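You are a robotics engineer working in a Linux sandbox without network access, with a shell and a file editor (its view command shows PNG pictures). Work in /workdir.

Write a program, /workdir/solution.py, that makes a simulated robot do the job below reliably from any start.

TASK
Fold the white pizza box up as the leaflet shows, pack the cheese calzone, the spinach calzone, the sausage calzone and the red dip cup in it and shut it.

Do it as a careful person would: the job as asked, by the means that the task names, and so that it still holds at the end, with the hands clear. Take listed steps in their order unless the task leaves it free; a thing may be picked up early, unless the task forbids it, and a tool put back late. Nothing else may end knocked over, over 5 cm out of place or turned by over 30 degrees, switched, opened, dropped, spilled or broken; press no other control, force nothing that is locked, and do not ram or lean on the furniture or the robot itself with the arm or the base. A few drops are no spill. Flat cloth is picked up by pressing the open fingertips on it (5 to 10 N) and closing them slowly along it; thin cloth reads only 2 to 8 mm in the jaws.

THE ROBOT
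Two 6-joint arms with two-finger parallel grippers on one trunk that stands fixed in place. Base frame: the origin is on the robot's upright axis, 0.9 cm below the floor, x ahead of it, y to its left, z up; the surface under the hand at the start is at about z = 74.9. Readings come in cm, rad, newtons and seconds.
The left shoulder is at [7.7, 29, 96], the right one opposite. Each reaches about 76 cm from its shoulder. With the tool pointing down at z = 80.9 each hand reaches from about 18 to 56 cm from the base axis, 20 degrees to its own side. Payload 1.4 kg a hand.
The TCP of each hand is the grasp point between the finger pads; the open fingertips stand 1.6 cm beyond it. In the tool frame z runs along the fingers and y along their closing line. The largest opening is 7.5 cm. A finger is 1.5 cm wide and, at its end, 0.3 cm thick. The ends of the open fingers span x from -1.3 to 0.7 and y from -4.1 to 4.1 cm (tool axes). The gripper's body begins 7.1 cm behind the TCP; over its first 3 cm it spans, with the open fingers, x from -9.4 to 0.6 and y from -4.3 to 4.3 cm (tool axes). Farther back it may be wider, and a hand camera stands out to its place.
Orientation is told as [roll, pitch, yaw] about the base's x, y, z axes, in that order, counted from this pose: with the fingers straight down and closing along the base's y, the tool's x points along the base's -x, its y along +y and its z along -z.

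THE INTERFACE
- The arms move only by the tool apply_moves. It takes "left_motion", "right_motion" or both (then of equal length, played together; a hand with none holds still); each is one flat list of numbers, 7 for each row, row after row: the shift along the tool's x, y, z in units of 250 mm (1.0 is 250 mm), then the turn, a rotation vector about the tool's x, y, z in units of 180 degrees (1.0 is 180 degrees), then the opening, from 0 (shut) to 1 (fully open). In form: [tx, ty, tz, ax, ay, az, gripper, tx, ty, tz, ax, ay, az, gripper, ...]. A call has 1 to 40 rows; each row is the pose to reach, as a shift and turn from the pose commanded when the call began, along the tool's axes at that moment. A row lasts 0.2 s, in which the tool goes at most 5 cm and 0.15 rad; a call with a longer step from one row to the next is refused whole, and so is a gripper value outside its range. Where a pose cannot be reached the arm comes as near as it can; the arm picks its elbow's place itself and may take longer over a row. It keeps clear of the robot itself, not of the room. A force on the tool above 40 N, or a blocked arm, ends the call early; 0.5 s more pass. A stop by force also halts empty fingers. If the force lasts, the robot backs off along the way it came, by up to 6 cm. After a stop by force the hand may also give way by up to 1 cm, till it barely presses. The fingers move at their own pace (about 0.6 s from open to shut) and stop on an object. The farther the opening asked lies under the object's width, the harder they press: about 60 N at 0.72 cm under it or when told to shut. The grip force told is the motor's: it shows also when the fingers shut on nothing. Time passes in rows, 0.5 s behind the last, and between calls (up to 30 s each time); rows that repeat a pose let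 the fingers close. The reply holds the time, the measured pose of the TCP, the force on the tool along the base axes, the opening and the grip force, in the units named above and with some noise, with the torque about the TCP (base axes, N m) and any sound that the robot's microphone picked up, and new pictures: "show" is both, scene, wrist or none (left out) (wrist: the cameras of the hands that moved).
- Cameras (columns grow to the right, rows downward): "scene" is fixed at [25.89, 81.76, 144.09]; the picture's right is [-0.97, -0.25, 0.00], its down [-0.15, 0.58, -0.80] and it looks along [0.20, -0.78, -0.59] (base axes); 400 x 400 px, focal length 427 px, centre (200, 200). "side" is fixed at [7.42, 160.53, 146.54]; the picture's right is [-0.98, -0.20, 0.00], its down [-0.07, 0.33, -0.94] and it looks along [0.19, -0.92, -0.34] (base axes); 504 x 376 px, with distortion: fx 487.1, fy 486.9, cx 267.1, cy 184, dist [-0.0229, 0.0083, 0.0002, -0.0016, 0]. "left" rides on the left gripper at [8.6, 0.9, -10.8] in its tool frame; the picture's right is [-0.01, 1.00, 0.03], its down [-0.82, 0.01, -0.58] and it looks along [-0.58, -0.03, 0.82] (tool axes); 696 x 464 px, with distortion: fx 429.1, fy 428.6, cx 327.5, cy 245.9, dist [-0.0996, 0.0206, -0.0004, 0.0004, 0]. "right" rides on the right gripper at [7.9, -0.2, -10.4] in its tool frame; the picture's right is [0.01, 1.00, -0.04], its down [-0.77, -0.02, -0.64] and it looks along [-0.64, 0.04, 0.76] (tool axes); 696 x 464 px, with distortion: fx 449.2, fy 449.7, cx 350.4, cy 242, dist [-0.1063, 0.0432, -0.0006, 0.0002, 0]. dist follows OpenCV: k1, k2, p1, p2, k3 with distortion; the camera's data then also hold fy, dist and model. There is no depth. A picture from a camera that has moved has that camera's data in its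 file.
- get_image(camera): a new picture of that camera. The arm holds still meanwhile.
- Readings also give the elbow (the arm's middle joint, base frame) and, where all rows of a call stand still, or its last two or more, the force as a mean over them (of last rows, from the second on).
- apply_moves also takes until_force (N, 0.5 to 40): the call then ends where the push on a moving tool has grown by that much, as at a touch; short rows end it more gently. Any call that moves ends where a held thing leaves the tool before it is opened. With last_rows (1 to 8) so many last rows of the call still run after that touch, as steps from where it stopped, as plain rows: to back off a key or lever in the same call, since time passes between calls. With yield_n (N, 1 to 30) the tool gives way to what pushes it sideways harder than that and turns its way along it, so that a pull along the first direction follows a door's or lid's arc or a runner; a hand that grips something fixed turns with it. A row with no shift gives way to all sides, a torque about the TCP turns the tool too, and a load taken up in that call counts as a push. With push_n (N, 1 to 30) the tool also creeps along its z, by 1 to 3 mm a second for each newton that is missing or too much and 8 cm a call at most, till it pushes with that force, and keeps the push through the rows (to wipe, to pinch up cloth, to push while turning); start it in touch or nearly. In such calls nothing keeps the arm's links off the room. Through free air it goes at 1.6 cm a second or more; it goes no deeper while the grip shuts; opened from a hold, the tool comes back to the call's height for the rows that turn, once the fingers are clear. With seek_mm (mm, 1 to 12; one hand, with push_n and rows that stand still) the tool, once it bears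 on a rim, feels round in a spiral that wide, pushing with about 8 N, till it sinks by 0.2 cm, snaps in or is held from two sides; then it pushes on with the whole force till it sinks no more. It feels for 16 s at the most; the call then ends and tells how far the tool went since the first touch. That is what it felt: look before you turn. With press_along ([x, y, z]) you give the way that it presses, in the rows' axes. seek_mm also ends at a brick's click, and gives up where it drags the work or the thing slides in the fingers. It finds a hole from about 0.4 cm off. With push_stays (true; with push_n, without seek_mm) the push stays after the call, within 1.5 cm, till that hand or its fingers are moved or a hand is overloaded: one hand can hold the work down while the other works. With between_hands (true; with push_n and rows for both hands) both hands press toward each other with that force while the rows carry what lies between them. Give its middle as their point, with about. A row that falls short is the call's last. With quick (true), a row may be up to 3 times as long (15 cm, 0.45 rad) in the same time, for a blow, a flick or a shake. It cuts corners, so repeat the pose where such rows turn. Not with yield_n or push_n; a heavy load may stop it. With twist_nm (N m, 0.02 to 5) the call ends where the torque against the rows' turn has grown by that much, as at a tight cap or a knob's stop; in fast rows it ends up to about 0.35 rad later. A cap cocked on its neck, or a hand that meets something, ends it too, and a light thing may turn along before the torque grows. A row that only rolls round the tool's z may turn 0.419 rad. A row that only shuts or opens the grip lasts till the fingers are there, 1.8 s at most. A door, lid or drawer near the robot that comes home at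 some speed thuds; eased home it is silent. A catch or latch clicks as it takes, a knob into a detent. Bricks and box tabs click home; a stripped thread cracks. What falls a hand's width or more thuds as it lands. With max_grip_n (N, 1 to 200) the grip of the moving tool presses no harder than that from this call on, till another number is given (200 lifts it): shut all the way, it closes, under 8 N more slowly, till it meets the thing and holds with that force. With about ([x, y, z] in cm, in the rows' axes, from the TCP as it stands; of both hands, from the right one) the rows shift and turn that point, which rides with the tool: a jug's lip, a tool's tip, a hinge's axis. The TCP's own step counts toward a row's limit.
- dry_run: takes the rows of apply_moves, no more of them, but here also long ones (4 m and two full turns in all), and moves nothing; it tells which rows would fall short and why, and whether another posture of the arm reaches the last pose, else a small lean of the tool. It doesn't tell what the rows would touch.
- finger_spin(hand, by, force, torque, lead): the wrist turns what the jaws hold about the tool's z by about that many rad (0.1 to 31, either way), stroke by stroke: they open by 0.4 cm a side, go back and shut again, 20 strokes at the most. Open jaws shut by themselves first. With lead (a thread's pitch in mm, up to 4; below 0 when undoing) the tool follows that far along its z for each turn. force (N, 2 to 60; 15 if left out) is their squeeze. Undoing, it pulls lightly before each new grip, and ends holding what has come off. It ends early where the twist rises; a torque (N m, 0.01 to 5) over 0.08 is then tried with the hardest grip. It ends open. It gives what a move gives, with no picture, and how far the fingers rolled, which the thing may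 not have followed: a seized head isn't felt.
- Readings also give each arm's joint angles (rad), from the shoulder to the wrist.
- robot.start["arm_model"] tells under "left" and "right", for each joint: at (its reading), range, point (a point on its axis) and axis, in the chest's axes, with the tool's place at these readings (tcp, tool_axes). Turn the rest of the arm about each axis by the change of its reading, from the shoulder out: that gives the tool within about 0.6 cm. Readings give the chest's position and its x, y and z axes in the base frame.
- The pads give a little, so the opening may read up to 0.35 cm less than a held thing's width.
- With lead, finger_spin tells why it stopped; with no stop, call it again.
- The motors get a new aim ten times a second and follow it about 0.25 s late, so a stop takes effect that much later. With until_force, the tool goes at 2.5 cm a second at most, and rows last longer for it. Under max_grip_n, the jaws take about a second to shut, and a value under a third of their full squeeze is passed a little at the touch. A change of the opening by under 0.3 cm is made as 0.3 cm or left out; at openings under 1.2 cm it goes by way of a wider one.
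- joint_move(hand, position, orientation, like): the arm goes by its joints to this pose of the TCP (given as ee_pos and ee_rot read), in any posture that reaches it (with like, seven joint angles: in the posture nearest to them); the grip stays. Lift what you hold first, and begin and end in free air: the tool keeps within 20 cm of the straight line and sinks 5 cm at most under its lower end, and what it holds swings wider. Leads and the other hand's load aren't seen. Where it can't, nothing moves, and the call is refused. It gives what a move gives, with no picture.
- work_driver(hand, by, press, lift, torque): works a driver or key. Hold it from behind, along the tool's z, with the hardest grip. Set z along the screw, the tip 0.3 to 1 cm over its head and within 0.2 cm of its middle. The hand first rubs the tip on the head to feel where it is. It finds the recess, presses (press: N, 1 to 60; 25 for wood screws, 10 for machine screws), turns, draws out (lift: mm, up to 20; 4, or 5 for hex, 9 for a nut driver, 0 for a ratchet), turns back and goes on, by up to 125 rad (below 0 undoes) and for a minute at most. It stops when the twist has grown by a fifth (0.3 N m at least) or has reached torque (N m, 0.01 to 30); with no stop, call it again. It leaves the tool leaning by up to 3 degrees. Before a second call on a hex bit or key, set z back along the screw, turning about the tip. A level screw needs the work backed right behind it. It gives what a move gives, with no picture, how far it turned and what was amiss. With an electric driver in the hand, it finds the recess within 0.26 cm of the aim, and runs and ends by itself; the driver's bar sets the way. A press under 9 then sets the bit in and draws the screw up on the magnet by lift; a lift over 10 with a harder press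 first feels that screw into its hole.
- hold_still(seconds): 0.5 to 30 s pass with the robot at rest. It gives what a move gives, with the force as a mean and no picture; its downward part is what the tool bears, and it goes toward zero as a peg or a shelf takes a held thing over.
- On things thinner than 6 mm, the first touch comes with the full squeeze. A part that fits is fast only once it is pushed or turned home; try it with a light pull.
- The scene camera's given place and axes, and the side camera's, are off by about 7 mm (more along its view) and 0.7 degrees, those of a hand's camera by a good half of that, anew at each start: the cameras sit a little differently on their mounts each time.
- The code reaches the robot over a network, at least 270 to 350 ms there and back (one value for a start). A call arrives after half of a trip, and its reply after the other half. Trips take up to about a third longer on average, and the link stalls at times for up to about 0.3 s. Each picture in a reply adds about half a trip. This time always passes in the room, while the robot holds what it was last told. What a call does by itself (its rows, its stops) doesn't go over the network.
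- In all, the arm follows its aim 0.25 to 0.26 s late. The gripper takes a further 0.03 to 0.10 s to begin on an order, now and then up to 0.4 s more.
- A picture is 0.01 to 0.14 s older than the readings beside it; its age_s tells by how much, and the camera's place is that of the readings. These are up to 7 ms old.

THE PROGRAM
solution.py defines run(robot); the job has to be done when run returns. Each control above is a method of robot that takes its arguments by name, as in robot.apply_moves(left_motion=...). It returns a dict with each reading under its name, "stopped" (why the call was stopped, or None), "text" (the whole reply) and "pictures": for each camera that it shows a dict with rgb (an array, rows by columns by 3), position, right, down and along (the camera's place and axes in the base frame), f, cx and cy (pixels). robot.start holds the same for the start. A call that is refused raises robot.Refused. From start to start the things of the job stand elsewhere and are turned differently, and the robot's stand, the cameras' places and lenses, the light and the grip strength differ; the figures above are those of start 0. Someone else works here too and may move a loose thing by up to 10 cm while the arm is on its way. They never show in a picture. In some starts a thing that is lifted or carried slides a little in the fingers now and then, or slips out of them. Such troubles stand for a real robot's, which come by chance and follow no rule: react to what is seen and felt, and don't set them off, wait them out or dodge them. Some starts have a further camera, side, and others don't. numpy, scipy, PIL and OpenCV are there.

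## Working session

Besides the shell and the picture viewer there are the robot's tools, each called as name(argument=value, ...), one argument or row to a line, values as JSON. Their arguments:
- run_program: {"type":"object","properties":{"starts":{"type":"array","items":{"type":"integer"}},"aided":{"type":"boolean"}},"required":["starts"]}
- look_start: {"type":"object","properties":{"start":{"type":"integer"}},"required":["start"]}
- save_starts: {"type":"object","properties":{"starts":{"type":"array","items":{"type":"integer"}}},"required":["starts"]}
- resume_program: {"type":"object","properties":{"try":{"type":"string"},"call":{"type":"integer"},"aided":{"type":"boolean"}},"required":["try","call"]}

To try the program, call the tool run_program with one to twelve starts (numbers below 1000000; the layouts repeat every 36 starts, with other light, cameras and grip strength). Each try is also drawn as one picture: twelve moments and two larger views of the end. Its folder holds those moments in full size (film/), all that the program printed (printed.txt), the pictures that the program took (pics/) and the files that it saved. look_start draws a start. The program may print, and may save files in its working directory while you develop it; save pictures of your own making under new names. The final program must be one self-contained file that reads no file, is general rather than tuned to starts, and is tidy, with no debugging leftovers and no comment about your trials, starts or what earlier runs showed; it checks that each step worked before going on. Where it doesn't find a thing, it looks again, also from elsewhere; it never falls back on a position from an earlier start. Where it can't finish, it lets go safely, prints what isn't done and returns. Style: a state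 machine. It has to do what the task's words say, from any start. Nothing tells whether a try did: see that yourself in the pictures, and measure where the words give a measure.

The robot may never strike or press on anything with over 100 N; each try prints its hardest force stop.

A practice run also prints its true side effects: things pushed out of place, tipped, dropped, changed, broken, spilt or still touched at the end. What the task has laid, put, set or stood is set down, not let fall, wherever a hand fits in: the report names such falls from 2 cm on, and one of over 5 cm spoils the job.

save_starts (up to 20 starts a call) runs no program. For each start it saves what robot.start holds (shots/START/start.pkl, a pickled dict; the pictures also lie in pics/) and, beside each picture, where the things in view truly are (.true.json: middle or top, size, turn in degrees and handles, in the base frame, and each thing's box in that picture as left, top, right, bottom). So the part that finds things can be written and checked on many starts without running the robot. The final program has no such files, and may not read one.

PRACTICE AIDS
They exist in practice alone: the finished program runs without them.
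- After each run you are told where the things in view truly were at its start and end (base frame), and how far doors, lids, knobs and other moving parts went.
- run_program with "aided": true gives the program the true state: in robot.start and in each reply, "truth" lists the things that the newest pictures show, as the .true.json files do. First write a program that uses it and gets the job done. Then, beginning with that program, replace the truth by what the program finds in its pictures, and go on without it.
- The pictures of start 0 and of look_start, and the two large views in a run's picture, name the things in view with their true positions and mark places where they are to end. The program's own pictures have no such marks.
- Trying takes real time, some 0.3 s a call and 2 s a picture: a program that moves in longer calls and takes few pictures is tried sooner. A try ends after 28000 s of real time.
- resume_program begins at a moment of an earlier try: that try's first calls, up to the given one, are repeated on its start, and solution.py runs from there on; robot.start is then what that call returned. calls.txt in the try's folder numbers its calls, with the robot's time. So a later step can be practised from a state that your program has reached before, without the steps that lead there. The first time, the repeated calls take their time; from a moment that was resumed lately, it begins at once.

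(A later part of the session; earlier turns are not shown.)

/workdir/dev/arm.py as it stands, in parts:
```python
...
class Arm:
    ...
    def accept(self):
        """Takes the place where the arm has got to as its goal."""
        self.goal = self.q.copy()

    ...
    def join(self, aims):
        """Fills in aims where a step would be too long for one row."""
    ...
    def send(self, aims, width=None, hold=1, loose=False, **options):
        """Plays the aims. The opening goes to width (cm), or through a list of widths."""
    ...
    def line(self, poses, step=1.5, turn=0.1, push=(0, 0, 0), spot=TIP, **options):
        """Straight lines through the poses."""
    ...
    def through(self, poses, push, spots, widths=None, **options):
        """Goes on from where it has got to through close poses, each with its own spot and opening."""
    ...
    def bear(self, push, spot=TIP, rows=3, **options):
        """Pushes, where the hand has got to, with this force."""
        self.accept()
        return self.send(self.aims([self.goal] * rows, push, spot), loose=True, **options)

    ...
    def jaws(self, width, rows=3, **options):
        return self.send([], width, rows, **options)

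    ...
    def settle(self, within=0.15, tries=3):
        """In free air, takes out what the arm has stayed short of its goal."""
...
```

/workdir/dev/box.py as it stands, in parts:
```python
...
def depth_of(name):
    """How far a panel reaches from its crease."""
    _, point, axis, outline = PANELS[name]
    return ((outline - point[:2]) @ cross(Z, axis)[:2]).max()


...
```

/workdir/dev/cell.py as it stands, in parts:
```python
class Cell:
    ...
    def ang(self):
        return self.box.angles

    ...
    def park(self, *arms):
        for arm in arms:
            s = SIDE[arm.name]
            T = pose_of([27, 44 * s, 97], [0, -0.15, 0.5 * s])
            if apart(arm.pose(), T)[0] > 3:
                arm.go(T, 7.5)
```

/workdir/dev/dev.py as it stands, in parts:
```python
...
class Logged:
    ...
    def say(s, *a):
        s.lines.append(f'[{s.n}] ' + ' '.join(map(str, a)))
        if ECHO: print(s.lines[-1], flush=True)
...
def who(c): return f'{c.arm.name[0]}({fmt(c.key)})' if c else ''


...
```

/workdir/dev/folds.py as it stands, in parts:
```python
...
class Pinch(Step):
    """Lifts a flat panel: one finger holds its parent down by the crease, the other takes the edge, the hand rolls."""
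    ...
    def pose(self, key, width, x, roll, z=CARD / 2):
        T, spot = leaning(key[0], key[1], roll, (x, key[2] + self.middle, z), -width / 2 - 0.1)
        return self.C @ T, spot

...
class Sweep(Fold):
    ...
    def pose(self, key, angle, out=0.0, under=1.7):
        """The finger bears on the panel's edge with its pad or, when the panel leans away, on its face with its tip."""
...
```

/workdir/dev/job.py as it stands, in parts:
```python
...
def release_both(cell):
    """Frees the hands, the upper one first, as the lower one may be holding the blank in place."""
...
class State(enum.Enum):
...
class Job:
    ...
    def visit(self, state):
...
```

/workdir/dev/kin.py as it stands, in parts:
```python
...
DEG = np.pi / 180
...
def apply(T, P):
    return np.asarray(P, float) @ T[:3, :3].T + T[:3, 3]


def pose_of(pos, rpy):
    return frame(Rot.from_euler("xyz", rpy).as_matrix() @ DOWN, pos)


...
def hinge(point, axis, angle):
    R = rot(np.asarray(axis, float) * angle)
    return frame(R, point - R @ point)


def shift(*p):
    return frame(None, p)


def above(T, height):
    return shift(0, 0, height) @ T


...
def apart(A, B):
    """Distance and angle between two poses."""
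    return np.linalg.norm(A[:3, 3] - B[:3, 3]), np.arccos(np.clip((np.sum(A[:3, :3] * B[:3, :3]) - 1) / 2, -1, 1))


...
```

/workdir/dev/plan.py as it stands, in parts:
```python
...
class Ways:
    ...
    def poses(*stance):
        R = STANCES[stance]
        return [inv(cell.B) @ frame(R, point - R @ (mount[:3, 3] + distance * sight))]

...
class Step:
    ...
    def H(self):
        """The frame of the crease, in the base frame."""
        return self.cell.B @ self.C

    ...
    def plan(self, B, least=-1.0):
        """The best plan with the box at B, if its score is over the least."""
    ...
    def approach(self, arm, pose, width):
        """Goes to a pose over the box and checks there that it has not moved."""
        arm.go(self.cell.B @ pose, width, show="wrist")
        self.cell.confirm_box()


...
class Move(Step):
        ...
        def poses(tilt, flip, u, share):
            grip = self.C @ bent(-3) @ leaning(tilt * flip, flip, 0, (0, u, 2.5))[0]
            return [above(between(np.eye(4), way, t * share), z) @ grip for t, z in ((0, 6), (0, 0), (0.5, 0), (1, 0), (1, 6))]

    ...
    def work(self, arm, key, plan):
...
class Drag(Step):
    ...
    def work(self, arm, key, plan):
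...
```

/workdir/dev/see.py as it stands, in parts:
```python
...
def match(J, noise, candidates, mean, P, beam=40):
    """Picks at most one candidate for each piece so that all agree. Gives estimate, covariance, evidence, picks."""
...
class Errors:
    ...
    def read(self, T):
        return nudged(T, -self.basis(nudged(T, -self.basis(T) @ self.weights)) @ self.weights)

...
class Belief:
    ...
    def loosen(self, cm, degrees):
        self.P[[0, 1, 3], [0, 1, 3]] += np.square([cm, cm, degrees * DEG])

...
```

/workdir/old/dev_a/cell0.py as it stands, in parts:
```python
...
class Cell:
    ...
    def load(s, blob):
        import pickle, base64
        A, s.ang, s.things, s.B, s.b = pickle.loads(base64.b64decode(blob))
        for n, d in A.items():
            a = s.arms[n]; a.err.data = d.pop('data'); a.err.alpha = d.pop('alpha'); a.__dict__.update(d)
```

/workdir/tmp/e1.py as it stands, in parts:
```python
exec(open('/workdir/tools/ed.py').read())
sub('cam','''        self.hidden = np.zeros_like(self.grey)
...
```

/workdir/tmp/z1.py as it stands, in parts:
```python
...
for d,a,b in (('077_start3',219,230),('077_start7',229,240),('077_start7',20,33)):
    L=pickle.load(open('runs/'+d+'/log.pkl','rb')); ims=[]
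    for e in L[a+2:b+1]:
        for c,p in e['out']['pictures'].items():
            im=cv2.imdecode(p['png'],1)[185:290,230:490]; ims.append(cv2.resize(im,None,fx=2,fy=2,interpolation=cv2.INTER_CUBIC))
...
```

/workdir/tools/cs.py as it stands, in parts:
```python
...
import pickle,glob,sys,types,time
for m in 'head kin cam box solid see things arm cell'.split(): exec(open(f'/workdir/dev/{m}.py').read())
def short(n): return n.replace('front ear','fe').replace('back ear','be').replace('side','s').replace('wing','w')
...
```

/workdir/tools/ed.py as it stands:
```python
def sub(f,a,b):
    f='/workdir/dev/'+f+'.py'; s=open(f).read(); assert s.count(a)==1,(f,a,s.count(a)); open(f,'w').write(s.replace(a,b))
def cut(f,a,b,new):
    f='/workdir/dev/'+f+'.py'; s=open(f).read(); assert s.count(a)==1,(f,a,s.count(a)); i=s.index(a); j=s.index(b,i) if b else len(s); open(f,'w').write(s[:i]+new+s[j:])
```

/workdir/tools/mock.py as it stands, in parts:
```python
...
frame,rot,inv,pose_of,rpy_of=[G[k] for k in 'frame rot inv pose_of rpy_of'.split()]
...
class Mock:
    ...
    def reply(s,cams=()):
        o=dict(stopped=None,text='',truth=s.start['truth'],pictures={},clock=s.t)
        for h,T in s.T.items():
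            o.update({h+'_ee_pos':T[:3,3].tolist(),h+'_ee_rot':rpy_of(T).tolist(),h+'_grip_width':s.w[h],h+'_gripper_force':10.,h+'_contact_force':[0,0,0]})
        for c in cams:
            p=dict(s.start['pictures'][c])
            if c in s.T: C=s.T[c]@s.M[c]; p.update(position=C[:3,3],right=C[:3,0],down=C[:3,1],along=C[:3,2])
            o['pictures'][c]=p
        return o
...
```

View /workdir/tmp/z1.png

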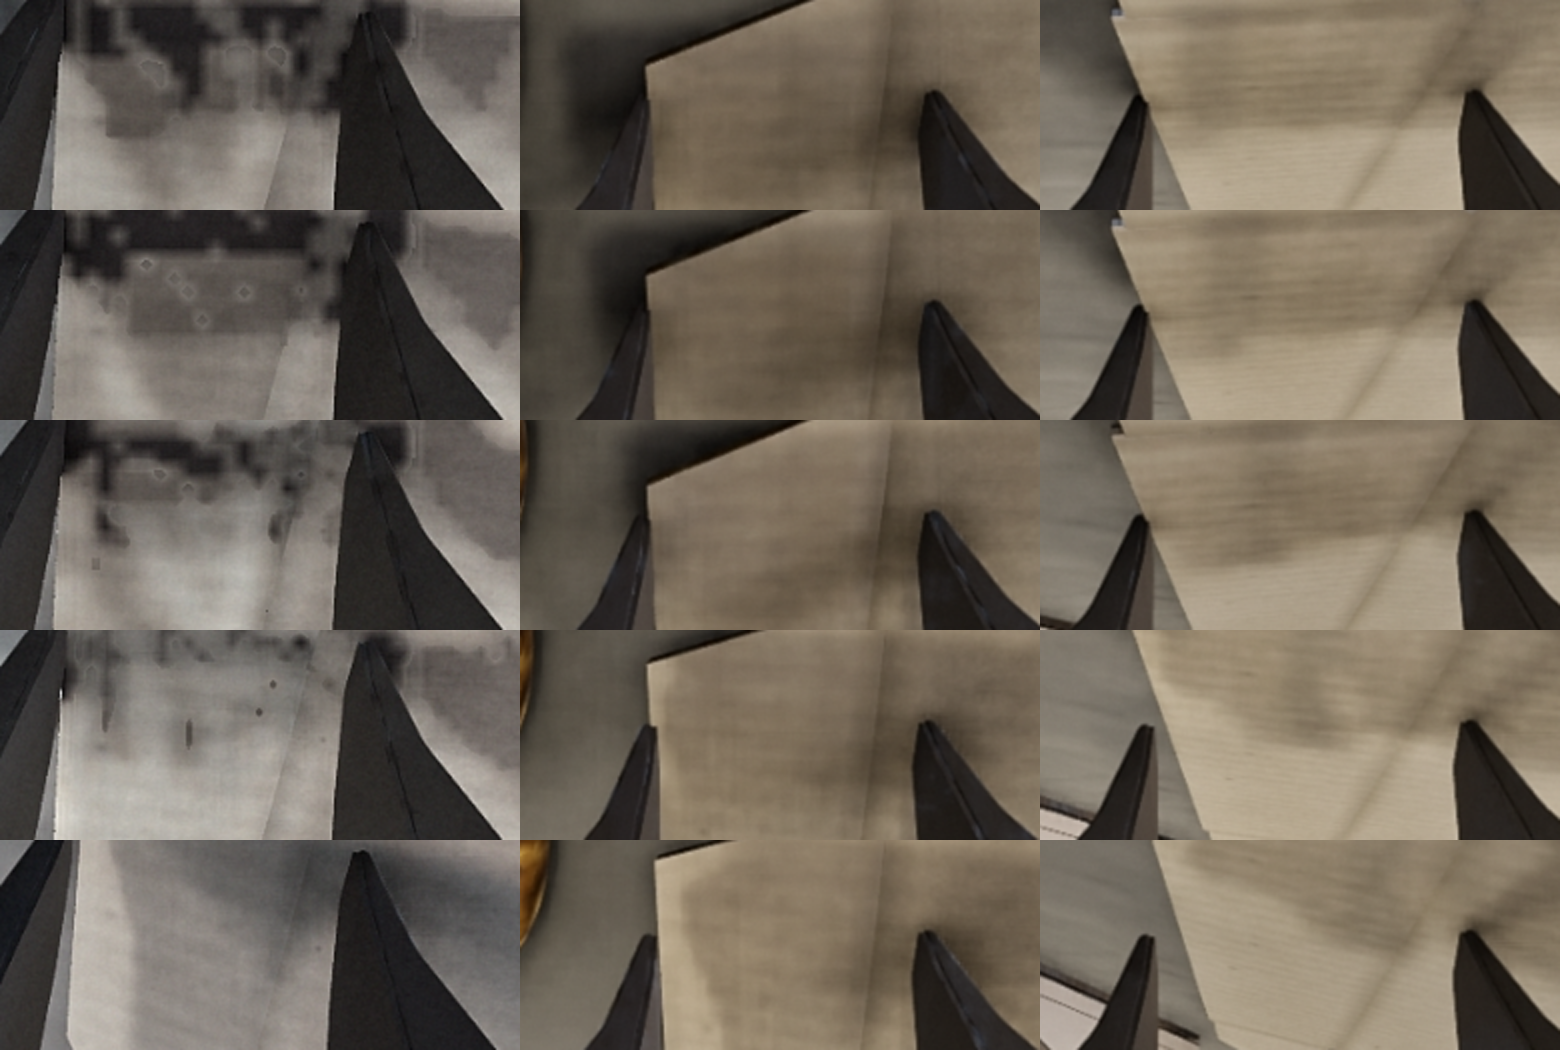

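```bash
cd /workdir && cat > dev/x5.py <<'EOF'
CHEAT = True
def main(J):
    cell = J.cell; J.visit(State.SURVEY)
    for name in ('side-', 'side+', 'wing-', 'wing+'):
        s = J.step = Pinch(cell, name); plan = s.plan(cell.B)
        if plan.score < 0.1 or plan.work.blockers: continue
        arm, key = plan.work.arm, plan.work.key; cell.park(arm.other); R.say(name, who(plan.work))
        def st():
            T = inv(s.H) @ arm.pose(); g = np.sign(T[0, 1]); F = s.H[:3, :3].T @ arm.force
            return f"{arm.width:.2f} g{arm.squeeze:2.0f} r{np.arcsin(g * T[2, 1]) / DEG:4.1f} F{F[0]:2.0f},{F[2]:2.0f} a{R.tru[name]:2.0f} |"
        for P0, share, P, G, L in ((20, -0.3, 22, 12, 0), (20, -0.3, 22, 12, 6), (24, -0.5, 24, 0, 6), (14, 0, 22, 9, 3)):
            try:
                s.approach(arm, plan.work.poses[0], 7.5); out = s.H[:3, 0]
                T, spot = s.pose(key, 7.5, -s.inside, -s.LEAN); T = cell.B @ T
                if R.tru[name] > 1.5: break
                arm.line(above(T, 2)); arm.settle(0.2)
                arm.line([above(T, 1), T, above(T, -0.25)], step=0.8)
                arm.bear(-P0 * Z, spot * (1, share, 1)); notes = [st()[9:14]]
                arm.send([arm.cmd] * 6, np.linspace(7.5, s.depth + 0.7, 7)[1:], loose=True); notes.append(st())
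                spot, start = s.pose(key, arm.width, 0, 0)[1], arm.pose()
                at = lambda roll: hinge(apply(start, spot), -s.H[:3, 1], roll * DEG) @ start
                rolls = np.r_[0, 0, np.linspace(0, 28, 8)]
                arm.through([at(r) for r in rolls], -P * Z - L * out, [spot] * len(rolls), [arm.grip * 7.5] * 2 + [0] * 8 if G else None, show='wrist', **({'max_grip_n': G} if G else {})); notes.append(st())
                R.say(f'  {P0} {G} {L}', *notes)
                arm.jaws(min(arm.width + 0.35, 7.5), loose=True, max_grip_n=200)
                arm.accept()
                arm.line([arm.pose()] * 2 + [above(arm.pose(), 1.2)], loose=True)
                arm.line([above(arm.pose(), 3), cell.B @ plan.work.poses[0]], width=7.5, loose=True)
                cell.box.loosen(0.6, 1.5); cell.ang[name] = max(0, R.tru[name] - 20)
            except Fault as e: R.say('FAULT', G, str(e)[:90]); release_both(cell)
EOF
./mk x5 && timeout 500 python3 tools/mock.py 7 2>&1 | tail -2 | cut -c1-200
```

```text
[161]   14 9 3 r-3.3 5.12 g10 r-3.3 F 0, 0 a 0 | 0.28 g10 r24.7 F 0, 0 a 0 |
[164] END SURVEY faults 0 cpu 2
```

run_program(
  starts=[7,3,5,13,26],
  aided=true,
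)

```text
start 7: the program ran to its end; ended at 376 s after 126 calls; force stops 0; side effects: none; picture: runs/079_start7/film.png
truly, at the start (base frame, cm): white pizza box middle [44.5, 5.7, 73.8], turned 165.0 degrees; cheese calzone middle [34.0, 35.0, 74.7], turned 25.0 degrees; white pizza box inside top [44.4, 5.5, 74.0], turned 165.0 degrees; spinach calzone middle [49.7, 50.0, 74.7], turned -79.0 degrees; sausage calzone middle [58.2, -32.2, 74.7], turned 52.0 degrees; red dip cup middle [56.1, -42.5, 75.0], turned 37.0 degrees; white pizza box right front ear middle [35.6, 21.9, 73.8], turned to -0.0 degrees (shut 90.0, open 0.0); white pizza box front wall middle [48.0, 18.6, 73.8], turned to -0.0 degrees (shut 90.0, open 0.0); white pizza box wall top middle [48.8, 21.4, 73.8], turned to -0.0 degrees (shut 90.0, open 0.0); white pizza box inner wall middle [49.6, 24.3, 73.8], turned to 0.0 degrees (shut 90.0, open 0.0); white pizza box right side middle [32.1, 9.1, 73.8], turned to 0.0 degrees (shut 90.0, open 0.0); white pizza box lid flap middle [34.2, -31.4, 73.8], turned to 0.0 degrees (shut 90.0, open 0.0); white pizza box left front ear middle [60.3, 15.1, 73.8], turned to -0.0 degrees (shut 90.0, open 0.0); white pizza box right back ear middle [28.6, -3.7, 73.8], turned to 0.0 degrees (shut 90.0, open 0.0); white pizza box left side middle [56.8, 2.3, 73.8], turned to 0.0 degrees (shut 90.0, open 0.0); white pizza box back wall middle [40.9, -7.1, 73.8], turned to -0.0 degrees (shut 90.0, open 0.0)
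truly, at the end (base frame, cm): white pizza box middle [45.3, 5.4, 73.8], turned 169.0 degrees; cheese calzone middle [34.0, 35.0, 74.7], turned 25.0 degrees; white pizza box inside top [45.3, 5.2, 74.0], turned 169.0 degrees; spinach calzone middle [49.7, 50.0, 74.7], turned -79.0 degrees; sausage calzone middle [58.2, -32.2, 74.7], turned 52.0 degrees; red dip cup middle [56.1, -42.5, 75.0], turned 37.0 degrees; white pizza box right lid wing middle [28.9, -18.5, 74.3], turned to 12.2 degrees (shut 90.0, open 0.0); white pizza box lid middle [40.5, -20.3, 73.8], turned to 0.0 degrees (shut 90.0, open 0.0); white pizza box right back ear middle [30.3, -5.3, 74.2], turned to 0.0 degrees (shut 90.0, open 0.0); white pizza box lid flap middle [38.2, -32.5, 73.8], turned to 0.1 degrees (shut 90.0, open 0.0); white pizza box back wall middle [42.9, -7.7, 73.8], turned to -0.0 degrees (shut 90.0, open 0.0); white pizza box left lid wing middle [52.0, -22.9, 74.0], turned to 5.3 degrees (shut 90.0, open 0.0); white pizza box right side middle [32.8, 7.7, 74.2], turned to 7.9 degrees (shut 90.0, open 0.0); white pizza box left back ear middle [55.5, -10.0, 73.8], turned to 0.0 degrees (shut 90.0, open 0.0); white pizza box right front ear middle [35.2, 20.7, 74.2], turned to 0.1 degrees (shut 90.0, open 0.0); white pizza box inner wall middle [48.9, 24.3, 73.8], turned to 0.0 degrees (shut 90.0, open 0.0)
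truly, parts that move: white pizza box right front ear turns from 90 (shut) to 0 (open) degrees: -0 at the start, -0 to 0.1 on the way, 0.1 at the end; white pizza box front wall turns from 90 (shut) to 0 (open) degrees: -0 at the start, -0 to 0.1 on the way, 0 at the end; white pizza box wall top turns from 90 (shut) to 0 (open) degrees: -0 at the start, -0 to -0 on the way, 0 at the end; white pizza box inner wall turns from 90 (shut) to 0 (open) degrees: 0 at the start, 0 to 0 on the way, 0 at the end; white pizza box right side turns from 90 (shut) to 0 (open) degrees: 0 at the start, 0 to 7.9 on the way, 7.9 at the end; white pizza box lid flap turns from 90 (shut) to 0 (open) degrees: 0 at the start, 0 to 0.1 on the way, 0.1 at the end; white pizza box left front ear turns from 90 (shut) to 0 (open) degrees: -0 at the start, -0 to -0 on the way, 0 at the end; white pizza box right back ear turns from 90 (shut) to 0 (open) degrees: 0 at the start, 0 to 0 on the way, 0 at the end
[126] END SURVEY faults 0 cpu 10

start 3: the program ran to its end; ended at 291 s after 93 calls; force stops 1, the hardest at 40 N; side effects: none; picture: runs/079_start3/film.png
truly, at the start (base frame, cm): white pizza box middle [42.3, 1.0, 75.1], turned 167.0 degrees; cheese calzone middle [54.0, -54.3, 76.0], turned 153.0 degrees; white pizza box inside top [42.3, 0.8, 75.3], turned 167.0 degrees; spinach calzone middle [75.6, 29.1, 76.0], turned -4.0 degrees; sausage calzone middle [49.2, 38.9, 76.0], turned -42.0 degrees; red dip cup middle [24.9, -39.3, 76.3], turned 67.0 degrees; white pizza box right front ear middle [32.7, 16.7, 75.1], turned to -0.0 degrees (shut 90.0, open 0.0); white pizza box right back ear middle [26.9, -9.1, 75.1], turned to 0.0 degrees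 (shut 90.0, open 0.0); white pizza box right side middle [29.8, 3.8, 75.1], turned to 0.0 degrees (shut 90.0, open 0.0); white pizza box right lid wing middle [25.0, -22.2, 75.1], turned to 0.0 degrees (shut 90.0, open 0.0); white pizza box front wall middle [45.2, 14.0, 75.1], turned to -0.0 degrees (shut 90.0, open 0.0); white pizza box back wall middle [39.4, -12.0, 75.1], turned to -0.0 degrees (shut 90.0, open 0.0); white pizza box wall top middle [45.9, 16.9, 75.1], turned to -0.0 degrees (shut 90.0, open 0.0); white pizza box inner wall middle [46.5, 19.8, 75.1], turned to 0.0 degrees (shut 90.0, open 0.0); white pizza box lid middle [36.6, -24.5, 75.1], turned to 0.0 degrees (shut 90.0, open 0.0); white pizza box left front ear middle [57.7, 11.1, 75.1], turned to -0.0 degrees (shut 90.0, open 0.0)
truly, at the end (base frame, cm): white pizza box middle [42.8, 1.1, 75.1], turned 166.0 degrees; cheese calzone middle [54.0, -54.3, 76.0], turned 153.0 degrees; white pizza box inside top [42.8, 0.9, 75.3], turned 166.0 degrees; spinach calzone middle [75.6, 29.1, 76.0], turned -4.0 degrees; sausage calzone middle [49.2, 38.9, 76.0], turned -42.0 degrees; red dip cup middle [24.9, -39.3, 76.3], turned 67.0 degrees; white pizza box left lid wing middle [48.0, -27.5, 75.6], turned to 13.1 degrees (shut 90.0, open 0.0); white pizza box lid middle [36.7, -24.3, 75.1], turned to 0.0 degrees (shut 90.0, open 0.0); white pizza box left back ear middle [52.1, -14.8, 75.4], turned to 0.0 degrees (shut 90.0, open 0.0); white pizza box lid flap middle [33.8, -36.4, 75.1], turned to 0.2 degrees (shut 90.0, open 0.0); white pizza box back wall middle [39.7, -11.9, 75.1], turned to -0.0 degrees (shut 90.0, open 0.0); white pizza box right lid wing middle [25.1, -21.9, 75.1], turned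 to 0.1 degrees (shut 90.0, open 0.0); white pizza box left side middle [55.3, -1.9, 75.4], turned to 6.2 degrees (shut 90.0, open 0.0); white pizza box right back ear middle [27.3, -8.8, 75.5], turned to 0.0 degrees (shut 90.0, open 0.0); white pizza box right front ear middle [33.5, 16.9, 75.5], turned to 0.0 degrees (shut 90.0, open 0.0); white pizza box right side middle [30.4, 4.0, 75.5], turned to 8.8 degrees (shut 90.0, open 0.0)
truly, parts that move: white pizza box right front ear turns from 90 (shut) to 0 (open) degrees: -0 at the start, -0 to -0 on the way, 0 at the end; white pizza box right back ear turns from 90 (shut) to 0 (open) degrees: 0 at the start, 0 to 0 on the way, 0 at the end; white pizza box right side turns from 90 (shut) to 0 (open) degrees: 0 at the start, 0 to 28.9 on the way, 8.8 at the end; white pizza box right lid wing turns from 90 (shut) to 0 (open) degrees: 0 at the start, 0 to 0.1 on the way, 0.1 at the end; white pizza box front wall turns from 90 (shut) to 0 (open) degrees: -0 at the start, -0 to 0.1 on the way, 0 at the end; white pizza box back wall turns from 90 (shut) to 0 (open) degrees: -0 at the start, -0.1 to -0 on the way, -0 at the end; white pizza box wall top turns from 90 (shut) to 0 (open) degrees: -0 at the start, -0 to -0 on the way, 0 at the end; white pizza box inner wall turns from 90 (shut) to 0 (open) degrees: 0 at the start, 0 to 0 on the way, 0 at the end
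[93] END SURVEY faults 0 cpu 11

start 5: the program ran to its end; ended at 205 s after 53 calls; force stops 0; side effects: none; picture: runs/079_start5/film.png
truly, at the start (base frame, cm): white pizza box middle [33.0, 17.0, 75.0], turned -177.0 degrees; cheese calzone middle [51.8, 42.2, 75.9], turned -169.0 degrees; white pizza box inside top [33.0, 16.8, 75.2], turned -177.0 degrees; spinach calzone middle [38.9, -45.2, 75.9], turned 125.0 degrees; sausage calzone middle [24.7, 43.5, 75.9], turned 169.0 degrees; red dip cup middle [41.9, -27.5, 76.2], turned -160.0 degrees; white pizza box right lid wing middle [22.6, -10.1, 75.0], turned to 0.0 degrees (shut 90.0, open 0.0); white pizza box front wall middle [32.3, 30.3, 75.0], turned to -0.0 degrees (shut 90.0, open 0.0); white pizza box lid middle [34.3, -9.1, 75.0], turned to 0.0 degrees (shut 90.0, open 0.0); white pizza box right back ear middle [20.9, 3.1, 75.0], turned to 0.0 degrees (shut 90.0, open 0.0); white pizza box wall top middle [32.2, 33.2, 75.0], turned to -0.0 degrees (shut 90.0, open 0.0); white pizza box back wall middle [33.7, 3.6, 75.0], turned to -0.0 degrees (shut 90.0, open 0.0); white pizza box inner wall middle [32.0, 36.2, 75.0], turned to 0.0 degrees (shut 90.0, open 0.0); white pizza box right side middle [20.2, 16.3, 75.0], turned to 0.0 degrees (shut 90.0, open 0.0); white pizza box left side middle [45.8, 17.6, 75.0], turned to 0.0 degrees (shut 90.0, open 0.0); white pizza box right front ear middle [19.5, 29.5, 75.0], turned to -0.0 degrees (shut 90.0, open 0.0)
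truly, at the end (base frame, cm): white pizza box middle [33.6, 17.0, 75.1], turned -177.0 degrees; cheese calzone middle [51.8, 42.2, 75.9], turned -169.0 degrees; white pizza box inside top [33.6, 16.8, 75.2], turned -177.0 degrees; spinach calzone middle [38.9, -45.2, 75.9], turned 125.0 degrees; sausage calzone middle [24.7, 43.5, 75.9], turned 169.0 degrees; red dip cup middle [41.9, -27.5, 76.2], turned -160.0 degrees; white pizza box left lid wing middle [46.9, -8.8, 75.5], turned to 11.2 degrees (shut 90.0, open 0.0); white pizza box lid middle [35.1, -9.1, 75.0], turned to 0.0 degrees (shut 90.0, open 0.0); white pizza box left back ear middle [47.1, 4.4, 75.2], turned to 0.1 degrees (shut 90.0, open 0.0); white pizza box lid flap middle [35.8, -21.5, 75.1], turned to 0.1 degrees (shut 90.0, open 0.0); white pizza box back wall middle [34.4, 3.6, 75.1], turned to -0.0 degrees (shut 90.0, open 0.0); white pizza box inner wall middle [32.5, 36.2, 75.1], turned to 0.0 degrees (shut 90.0, open 0.0); white pizza box right lid wing middle [23.3, -10.2, 75.1], turned to 0.0 degrees (shut 90.0, open 0.0); white pizza box front wall middle [32.9, 30.3, 75.1], turned to 0.0 degrees (shut 90.0, open 0.0); leaflet middle [73.8, 2.7, 88.2], turned -88.0 degrees; white pizza box left side middle [46.4, 17.7, 75.2], turned to 2.3 degrees (shut 90.0, open 0.0)
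truly, parts that move: white pizza box right lid wing turns from 90 (shut) to 0 (open) degrees: 0 at the start, 0 to 0 on the way, 0 at the end; white pizza box front wall turns from 90 (shut) to 0 (open) degrees: -0 at the start, -0 to -0 on the way, 0 at the end; white pizza box lid turns from 90 (shut) to 0 (open) degrees: 0 at the start, 0 to 0.1 on the way, 0 at the end; white pizza box right back ear turns from 90 (shut) to 0 (open) degrees: 0 at the start, 0 to 0 on the way, 0 at the end; white pizza box wall top turns from 90 (shut) to 0 (open) degrees: -0 at the start, -0 to -0 on the way, -0 at the end; white pizza box back wall turns from 90 (shut) to 0 (open) degrees: -0 at the start, -0.1 to -0 on the way, -0 at the end; white pizza box inner wall turns from 90 (shut) to 0 (open) degrees: 0 at the start, 0 to 0 on the way, 0 at the end; white pizza box right side turns from 90 (shut) to 0 (open) degrees: 0 at the start, 0 to 0 on the way, 0 at the end
[53] END SURVEY faults 0 cpu 14

start 13: the program ran to its end; ended at 302 s after 96 calls; force stops 0; side effects: none; picture: runs/079_start13/film.png
truly, at the start (base frame, cm): white pizza box middle [45.4, 5.5, 74.2], turned -177.0 degrees; cheese calzone middle [24.8, 33.7, 75.1], turned -105.0 degrees; white pizza box inside top [45.4, 5.4, 74.4], turned -177.0 degrees; spinach calzone middle [63.7, -50.8, 75.1], turned 0.0 degrees; sausage calzone middle [57.8, 42.8, 75.1], turned 89.0 degrees; red dip cup middle [51.8, -41.0, 75.4], turned -89.0 degrees; white pizza box right side middle [32.6, 4.8, 74.2], turned to 0.0 degrees (shut 90.0, open 0.0); white pizza box right front ear middle [31.8, 18.0, 74.2], turned to -0.0 degrees (shut 90.0, open 0.0); white pizza box front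 wall middle [44.6, 18.8, 74.2], turned to -0.0 degrees (shut 90.0, open 0.0); white pizza box wall top middle [44.4, 21.8, 74.2], turned to -0.0 degrees (shut 90.0, open 0.0); white pizza box inner wall middle [44.2, 24.8, 74.2], turned to 0.0 degrees (shut 90.0, open 0.0); white pizza box right back ear middle [33.4, -8.4, 74.2], turned to 0.0 degrees (shut 90.0, open 0.0); white pizza box back wall middle [46.2, -7.8, 74.2], turned to -0.0 degrees (shut 90.0, open 0.0); white pizza box lid flap middle [47.7, -32.9, 74.2], turned to 0.0 degrees (shut 90.0, open 0.0); white pizza box left side middle [58.2, 6.3, 74.2], turned to 0.0 degrees (shut 90.0, open 0.0); white pizza box left front ear middle [57.4, 19.5, 74.2], turned to -0.0 degrees (shut 90.0, open 0.0)
truly, at the end (base frame, cm): white pizza box middle [43.8, 5.8, 74.2], turned -178.0 degrees; cheese calzone middle [24.8, 33.7, 75.1], turned -105.0 degrees; white pizza box inside top [43.8, 5.6, 74.4], turned -178.0 degrees; spinach calzone middle [63.7, -50.8, 75.1], turned 0.0 degrees; sausage calzone middle [57.8, 42.8, 75.1], turned 89.0 degrees; red dip cup middle [51.8, -41.0, 75.4], turned -89.0 degrees; white pizza box right lid wing middle [32.7, -21.0, 74.5], turned to 7.4 degrees (shut 90.0, open 0.0); white pizza box lid middle [44.5, -20.3, 74.2], turned to 0.0 degrees (shut 90.0, open 0.0); white pizza box right back ear middle [31.4, -7.8, 74.4], turned to 0.0 degrees (shut 90.0, open 0.0); white pizza box lid flap middle [44.9, -32.7, 74.2], turned to 0.1 degrees (shut 90.0, open 0.0); white pizza box back wall middle [44.2, -7.5, 74.2], turned to -0.0 degrees (shut 90.0, open 0.0); white pizza box left lid wing middle [56.3, -20.4, 74.4], turned to 5.6 degrees (shut 90.0, open 0.0);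 white pizza box left back ear middle [57.0, -7.1, 74.6], turned to 0.0 degrees (shut 90.0, open 0.0); white pizza box right side middle [31.0, 5.4, 74.4], turned to 4.8 degrees (shut 90.0, open 0.0); white pizza box inner wall middle [43.3, 25.0, 74.2], turned to 0.0 degrees (shut 90.0, open 0.0); white pizza box right front ear middle [30.7, 18.7, 74.4], turned to 0.0 degrees (shut 90.0, open 0.0)
truly, parts that move: white pizza box right side turns from 90 (shut) to 0 (open) degrees: 0 at the start, 0 to 4.8 on the way, 4.8 at the end; white pizza box right front ear turns from 90 (shut) to 0 (open) degrees: -0 at the start, -0 to -0 on the way, 0 at the end; white pizza box front wall turns from 90 (shut) to 0 (open) degrees: -0 at the start, -0 to -0 on the way, 0 at the end; white pizza box wall top turns from 90 (shut) to 0 (open) degrees: -0 at the start, -0 to -0 on the way, -0 at the end; white pizza box inner wall turns from 90 (shut) to 0 (open) degrees: 0 at the start, 0 to 0 on the way, 0 at the end; white pizza box right back ear turns from 90 (shut) to 0 (open) degrees: 0 at the start, 0 to 0.1 on the way, 0 at the end; white pizza box back wall turns from 90 (shut) to 0 (open) degrees: -0 at the start, -0 to -0 on the way, -0 at the end; white pizza box lid flap turns from 90 (shut) to 0 (open) degrees: 0 at the start, 0 to 0.1 on the way, 0.1 at the end
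[96] END SURVEY faults 0 cpu 9

start 26: the program ran to its end; ended at 121 s after 27 calls; force stops 0; side effects: none; picture: runs/079_start26/film.png
truly, at the start (base frame, cm): white pizza box middle [46.6, 8.0, 74.0], turned -155.0 degrees; cheese calzone middle [52.5, 41.3, 74.8], turned -163.0 degrees; white pizza box inside top [46.7, 7.9, 74.1], turned -155.0 degrees; spinach calzone middle [38.6, 38.6, 74.8], turned -48.0 degrees; sausage calzone middle [74.1, -35.8, 74.8], turned -10.0 degrees; red dip cup middle [38.3, -38.8, 75.1], turned 140.0 degrees; white pizza box right front ear middle [29.4, 14.6, 74.0], turned to -0.0 degrees (shut 90.0, open 0.0); white pizza box wall top middle [39.7, 22.8, 74.0], turned to -0.0 degrees (shut 90.0, open 0.0); white pizza box front wall middle [40.9, 20.1, 74.0], turned to -0.0 degrees (shut 90.0, open 0.0); white pizza box inner wall middle [38.4, 25.5, 74.0], turned to 0.0 degrees (shut 90.0, open 0.0); white pizza box right side middle [35.0, 2.6, 74.0], turned to 0.0 degrees (shut 90.0, open 0.0); white pizza box right back ear middle [40.7, -9.4, 74.0], turned to 0.0 degrees (shut 90.0, open 0.0); white pizza box left front ear middle [52.5, 25.5, 74.0], turned to -0.0 degrees (shut 90.0, open 0.0); white pizza box right lid wing middle [47.2, -21.0, 74.0], turned to 0.0 degrees (shut 90.0, open 0.0); white pizza box back wall middle [52.3, -4.0, 74.0], turned to -0.0 degrees (shut 90.0, open 0.0); white pizza box left side middle [58.2, 13.5, 74.0], turned to 0.0 degrees (shut 90.0, open 0.0)
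truly, at the end (base frame, cm): white pizza box middle [45.8, 7.9, 74.0], turned -154.0 degrees; cheese calzone middle [52.5, 41.3, 74.8], turned -163.0 degrees; white pizza box inside top [45.8, 7.7, 74.1], turned -154.0 degrees; spinach calzone middle [38.6, 38.6, 74.8], turned -48.0 degrees; sausage calzone middle [74.1, -35.8, 74.8], turned -10.0 degrees; red dip cup middle [38.3, -38.8, 75.1], turned 140.0 degrees; white pizza box right side middle [34.3, 2.2, 74.1], turned to 3.8 degrees (shut 90.0, open 0.0); white pizza box right back ear middle [40.2, -9.7, 74.1], turned to 0.0 degrees (shut 90.0, open 0.0); white pizza box right front ear middle [28.4, 14.1, 74.1], turned to 0.0 degrees (shut 90.0, open 0.0); white pizza box back wall middle [51.7, -4.1, 74.0], turned to 0.0 degrees (shut 90.0, open 0.0); white pizza box front wall middle [39.9, 19.8, 74.0], turned to 0.0 degrees (shut 90.0, open 0.0); white pizza box wall top middle [38.5, 22.5, 74.0], turned to -0.0 degrees (shut 90.0, open 0.0); white pizza box inner wall middle [37.2, 25.1, 74.0], turned to -0.0 degrees (shut 90.0, open 0.0); white pizza box left side middle [57.3, 13.6, 74.0], turned to 0.0 degrees (shut 90.0, open 0.0); white pizza box right lid wing middle [46.9, -21.1, 74.0], turned to 0.0 degrees (shut 90.0, open 0.0); white pizza box left back ear middle [63.1, 1.7, 74.0], turned to 0.0 degrees (shut 90.0, open 0.0)
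truly, parts that move: white pizza box right front ear turns from 90 (shut) to 0 (open) degrees: -0 at the start, -0 to -0 on the way, 0 at the end; white pizza box wall top turns from 90 (shut) to 0 (open) degrees: -0 at the start, -0 to -0 on the way, -0 at the end; white pizza box front wall turns from 90 (shut) to 0 (open) degrees: -0 at the start, -0 to -0 on the way, 0 at the end; white pizza box inner wall turns from 90 (shut) to 0 (open) degrees: 0 at the start, 0 to 0 on the way, -0 at the end; white pizza box right side turns from 90 (shut) to 0 (open) degrees: 0 at the start, 0 to 3.8 on the way, 3.8 at the end; white pizza box right back ear turns from 90 (shut) to 0 (open) degrees: 0 at the start, 0 to 0 on the way, 0 at the end; white pizza box left front ear turns from 90 (shut) to 0 (open) degrees: -0 at the start, -0 to -0 on the way, -0 at the end; white pizza box right lid wing turns from 90 (shut) to 0 (open) degrees: 0 at the start, 0 to 0 on the way, 0 at the end
[27] END SURVEY faults 0 cpu 9
```

```bash
cd /workdir && for d in runs/079*; do echo $d; grep -v "SURVEY" $d/notes.txt | cut -d' ' -f2- | cut -c1-170; done
```

```text
runs/079_start13
side- l(-10,-1,6,46)
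  20 12 0 r-4.5 6.12 g 6 r-3.6 F 5,23 a-0 | 3.60 g 0 r21.7 F-2,22 a 0 |
  20 12 6 r-3.7 6.08 g 4 r-3.0 F-4,21 a-0 | 4.47 g 0 r18.1 F 2,26 a 0 |
  24 0 6 r-4.2 6.08 g 4 r-3.6 F 1,24 a 0 | 5.92 g 0 r21.5 F 5,24 a 0 |
  14 9 3 r-3.4 6.03 g 2 r-3.0 F 1,14 a 0 | 5.45 g 8 r22.1 F 3,21 a28 |
side+ l(30,-1,0,46)
  20 12 0 r-1.8 6.10 g 5 r-0.7 F 1,23 a-0 | 3.85 g 0 r25.7 F-0,19 a 5 |
wing- r(0,1,0,46)
  20 12 0 r-4.1 5.35 g14 r-3.1 F 2,20 a 1 | 3.80 g 0 r22.8 F-0,22 a 6 |
wing+ r(-10,-1,0,36)
  20 12 0 r-3.2 5.40 g16 r-2.7 F 4,25 a 3 | 3.05 g 0 r24.6 F-1,17 a 7 |
runs/079_start26
side+ l(20,-1,0,46)
  20 12 0 r-3.3 6.00 g 1 r-2.2 F 1,25 a 0 | 3.12 g 0 r24.4 F-0,20 a 4 |
runs/079_start3
side- r(40,-1,0,46)
  20 12 0 r-3.3 6.07 g 5 r-3.2 F-3,23 a 0 | 3.98 g 0 r25.1 F 0,16 a 0 |
  20 12 6 r-3.8 6.09 g 2 r-3.3 F-3,22 a-0 | 3.98 g 0 r23.8 F 4,19 a 0 |
  24 0 6 r-4.3 6.07 g 1 r-3.8 F-0,25 a-0 | 5.97 g 0 r21.4 F 3,24 a 2 |
  14 9 3 r-3.7 6.07 g 0 r-2.8 F-3,16 a 2 | 2.23 g 0 r25.0 F-0,15 a 6 |
side+ r(-20,1,0,46)
  20 12 0 r-3.4 6.05 g 0 r-2.2 F 1,23 a 0 | 5.47 g 9 r24.3 F 4,25 a29 |
wing- r(0,-1,0,46)
FAULT 12 right arm: stopped in row 5 (right hand): the force on the tool passed its limit at 40 N (
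  20 12 6 r-3.6 5.37 g12 r-3.1 F 3,23 a 2 | 5.13 g 8 r24.1 F 6,19 a36 |
runs/079_start5
side- l(0,1,0,46)
  20 12 0 r-3.4 6.09 g 6 r-3.2 F 1,23 a 0 | 4.28 g 0 r23.6 F 0,18 a 2 |
wing- r(0,-1,0,46)
  20 12 0 r-4.1 5.41 g13 r-3.4 F 0,22 a 0 | 2.24 g 0 r22.3 F-2,21 a 0 |
  20 12 6 r-3.4 5.37 g14 r-3.1 F 4,20 a 1 | 5.07 g 8 r23.3 F 5,23 a33 |
runs/079_start7
side- r(40,-1,-6,46)
  20 12 0 r-3.1 6.06 g 2 r-2.9 F-2,24 a-0 | 3.39 g 0 r25.3 F 1,14 a 0 |
  20 12 6 r-3.7 6.06 g 4 r-2.8 F-1,24 a-0 | 3.74 g 0 r22.6 F 4,17 a 0 |
  24 0 6 r-3.5 6.00 g 0 r-3.4 F-5,25 a 0 | 5.92 g 0 r20.0 F 1,23 a 1 |
  14 9 3 r-2.5 6.06 g 4 r-2.3 F-2,16 a 0 | 4.41 g 0 r24.2 F 2,15 a 0 |
side+ r(-30,1,0,46)
  20 12 0 r-2.5 6.06 g 4 r-2.6 F 1,24 a-0 | 3.31 g 0 r24.0 F-0,22 a 0 |
  20 12 6 r-3.2 6.03 g 3 r-2.8 F 0,23 a 0 | 1.54 g 0 r20.9 F 4,20 a 8 |
wing- r(0,-1,0,46)
  20 12 0 r-4.0 5.34 g13 r-2.9 F 3,22 a 0 | 1.83 g 0 r23.2 F 2,13 a 0 |
  20 12 6 r-3.7 5.34 g14 r-2.6 F-0,22 a 0 | 0.00 g22 r21.3 F 2,17 a 5 |
wing+ r(0,1,0,36)
  20 12 0 r-3.1 5.37 g11 r-2.9 F 1,20 a 2 | 5.13 g 7 r24.5 F 2,23 a34 |
```

```bash
cd /workdir && cat > tmp/p2.py <<'EOF'
import pickle,glob,sys,numpy as np,re
for m in 'head kin cam box'.split(): exec(open(f'/workdir/dev/{m}.py').read())
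TR={'side+':'right side','side-':'left side','wing+':'right lid wing','wing-':'left lid wing'}
for d in sorted(glob.glob('/workdir/runs/07[78]*')):
    L=pickle.load(open(d+'/log.pkl','rb')); prev=0
    for l in open(d+'/notes.txt'):
        n=int(l[1:l.index(']')]); m=re.match(r'\[\d+\] (side.|wing.) (.)\((-?\d+)',l)
        if m: name=m[1]; h='left' if m[2]=='l' else 'right'; fore=m[3]
        elif ' diag ' in l or re.search(r'\]   (20 0|33 0|26 6)',l):
            es=[e for e in L[n-6:n+1] if e['out']['pictures'] and e['out'][h+'_grip_width']<7]
            out=[]
            for e in es:
                o=e['out']; T=pose_of(o[h+'_ee_pos'],o[h+'_ee_rot']); a=[t['now'] for t in o['truth'] if t['name'].endswith(TR[name])]; w=o[h+'_grip_width']
                if not a or o[h+'_gripper_force']<2 or w<3.5: out.append('X'); break
                a=a[0]
                if not out or abs(w-w0)>0.12: T0,a0,w0=T,a,w
                r=apart(T0,T)[1]
                out.append(f"a{a:4.1f} g{o[h+'_gripper_force']:2.0f} s{(w+0.15)*np.sin(r)-depth_of(name)*(np.sin((a-a0)*DEG)):5.2f} z{(T[2,3]-T0[2,3]):5.2f}")
            if len(out)>3: print(d[-10:],name,fore,' | '.join(out))
EOF
python3 tmp/p2.py | cut -c1-190
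```

```text
77_start20 side- 0 a 0.7 g14 s 0.00 z 0.00 | a 4.4 g13 s 0.05 z 0.53 | a 8.8 g12 s 0.03 z 0.76 | a14.1 g10 s-0.00 z 1.02 | a21.0 g 8 s 0.00 z 1.39
77_start20 side+ 0 a 0.2 g12 s 0.00 z 0.00 | a 2.1 g12 s 0.04 z 0.10 | a 6.7 g11 s 0.00 z 0.26 | a13.0 g 9 s-0.04 z 0.48 | a19.1 g 8 s-0.02 z 0.63
77_start20 wing- 0 a 1.1 g23 s 0.00 z 0.00 | a 4.8 g15 s 0.00 z 0.00 | a10.0 g14 s-0.00 z 0.30 | a16.0 g12 s-0.01 z 0.64 | a23.2 g 9 s-0.02 z 1.00
77_start26 side+ 20 a-0.0 g 7 s 0.00 z 0.00 | a 1.8 g 7 s 0.05 z 0.06 | a 6.4 g 6 s 0.03 z 0.28 | a11.6 g 5 s 0.07 z 0.66 | X
077_start3 side- 40 a 0.1 g14 s 0.00 z 0.00 | a 4.3 g12 s 0.02 z 0.36 | a 9.2 g11 s 0.00 z 0.53 | a13.7 g 9 s 0.02 z 0.69 | X
077_start3 side+ -20 a-0.0 g 7 s 0.00 z 0.00 | a 1.0 g 7 s 0.09 z 0.07 | a 5.7 g 7 s 0.05 z 0.40 | a11.2 g 6 s 0.02 z 0.75 | X
077_start3 wing- 0 a 1.3 g10 s 0.00 z 0.00 | a 5.4 g10 s 0.02 z 0.27 | a 9.8 g 9 s 0.01 z 0.38 | a14.6 g 7 s 0.08 z 0.53 | X
077_start7 side- 40 a 0.0 g10 s 0.00 z 0.00 | a 3.3 g10 s 0.02 z 0.32 | a 7.9 g 8 s 0.02 z 0.42 | X
077_start7 side+ -30 a-0.0 g 6 s 0.00 z 0.00 | a 1.1 g 6 s 0.07 z 0.12 | a 5.9 g 5 s 0.06 z 0.40 | X
077_start7 wing- 0 a 0.9 g11 s 0.00 z 0.00 | a 4.6 g11 s 0.01 z 0.18 | a 9.1 g10 s 0.00 z 0.31 | X
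78_start13 side- -10 a 3.1 g13 s 0.00 z 0.00 | a 3.2 g16 s-0.01 z 0.02 | a 7.3 g16 s 0.00 z 0.00 | a11.9 g16 s-0.04 z 0.27 | a17.6 g17 s-0.05 z 0.64
78_start13 side+ 30 a 3.7 g12 s 0.00 z 0.00 | a 3.7 g16 s 0.00 z 0.01 | a 9.7 g14 s 0.00 z 0.00 | a14.8 g14 s 0.00 z 0.00 | X
78_start13 wing- 0 a 4.1 g14 s 0.00 z 0.00 | a 4.1 g18 s 0.01 z 0.00 | a 9.7 g16 s-0.01 z 0.26 | a15.9 g17 s 0.00 z 0.60 | X
78_start13 wing+ -10 a 4.5 g16 s 0.00 z 0.00 | a 4.6 g16 s 0.00 z 0.00 | a10.4 g13 s 0.00 z 0.00 | a15.2 g15 s 0.00 z 0.00 | a20.8 g17 s 0.00 z 0.00
078_start3 side- 40 a 5.0 g10 s 0.00 z 0.00 | a 6.6 g 8 s 0.00 z 0.00 | a10.3 g16 s 0.00 z 0.00 | X
078_start3 side+ -30 a 2.2 g10 s 0.00 z 0.00 | a 2.3 g17 s-0.00 z-0.01 | a 7.9 g14 s 0.00 z 0.00 | a13.1 g14 s 0.00 z 0.00 | a19.1 g15 s 0.00 z 0.00
078_start3 wing- 0 a 5.9 g14 s 0.00 z 0.00 | a 6.0 g16 s 0.02 z 0.00 | a12.0 g16 s-0.00 z 0.21 | X
078_start3 wing- 0 a 5.2 g14 s 0.00 z 0.00 | a 5.8 g15 s 0.00 z 0.00 | a10.2 g22 s-0.02 z 0.11 | a14.6 g27 s-0.03 z 0.23 | X
078_start3 wing+ 0 a 3.6 g14 s 0.00 z 0.00 | a 3.7 g16 s-0.00 z 0.00 | a10.0 g16 s-0.02 z 0.30 | a15.8 g16 s-0.04 z 0.55 | X
078_start5 side- 0 a 4.6 g11 s 0.00 z 0.00 | a 4.6 g16 s 0.01 z 0.00 | a10.2 g16 s-0.02 z 0.23 | X
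078_start5 side- 0 a 4.3 g13 s 0.00 z 0.00 | a 3.9 g25 s 0.00 z 0.00 | a 8.1 g25 s-0.02 z 0.15 | a13.3 g24 s-0.04 z 0.29 | a19.1 g25 s-0.07 z 0.49
078_start5 wing- 0 a 4.7 g14 s 0.00 z 0.00 | a 4.7 g16 s 0.00 z-0.01 | a10.8 g16 s 0.00 z 0.31 | a15.8 g15 s 0.00 z 0.00 | X
078_start7 side+ -30 a 3.0 g10 s 0.00 z 0.00 | a 3.9 g16 s 0.00 z 0.00 | a 9.0 g19 s 0.00 z 0.00 | a13.8 g16 s-0.03 z 0.44 | X
078_start7 wing- 0 a 4.7 g14 s 0.00 z 0.00 | a 4.6 g 8 s 0.00 z 0.00 | a 9.6 g20 s 0.00 z 0.00 | X
078_start7 wing- 0 a 5.5 g13 s 0.00 z 0.00 | a 4.6 g29 s 0.00 z 0.00 | a 9.1 g29 s-0.01 z 0.10 | a13.9 g29 s-0.02 z 0.20 | a20.2 g29 s-0.04 z 0.30
078_start7 wing+ 0 a 4.4 g13 s 0.00 z 0.00 | a 4.6 g20 s 0.01 z 0.01 | a10.6 g18 s-0.00 z 0.29 | a12.6 g18 s 0.29 z 0.60 | X
```

```bash
cd /workdir && python3 - <<'EOF'
exec(open('/workdir/tools/ed.py').read())
s=open('dev/x5.py').read()
a=s.index("        for P0, share"); b=s.index("            try:")
s=s[:a]+"        for P, G, L in ((25, 18, 8), (25, 22, 10), (25, 15, 8), (28, 20, 8)):\n"+s[b:]
a=s.index("                arm.bear(-P0"); b=s.index("                arm.jaws(min(arm.width")
s=s[:a]+"""                arm.bear(-6 * Z, spot * (1, -0.1, 1), 2); opening = s.depth + 0.85
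                inward = max(0, 1.15 - (7.5 - opening) / 2)
                arm.send([shift(*-out * inward * t) @ arm.cmd for t in np.linspace(0, 1, 6)], np.linspace(7.5, opening, 7)[1:], loose=True); notes = [st()[:14]]
                arm.bear(-P * Z - 0.5 * L * out, spot * (1, 0.3, 1)); notes.append(st())
                spot, start = s.pose(key, arm.width, 0, 0)[1], arm.pose()
                at = lambda roll: hinge(apply(start, spot), -s.H[:3, 1], roll * DEG) @ start
                arm.jaws(0, 2, loose=True, max_grip_n=12); notes.append(st()[:8])
                rolls = np.r_[0, np.linspace(0, 36, 10)]
                arm.through([at(r) for r in rolls], -P * Z - L * out, [spot] * len(rolls), show='wrist', max_grip_n=G); notes.append(st())
                R.say(f'  {G}', *notes)
"""+s[b:]
open('dev/x5.py','w').write(s)
EOF
./mk x5 && timeout 500 python3 tools/mock.py 7 2>&1 | tail -2 | cut -c1-200
```

```text
[193]   20 5.27 g10 r-3.3 5.27 g10 r-3.2 F 0, 0 a 0 | 0.28 g10 0.90 g10 r32.7 F 0, 0 a 0 |
[196] END SURVEY faults 0 cpu 2
```

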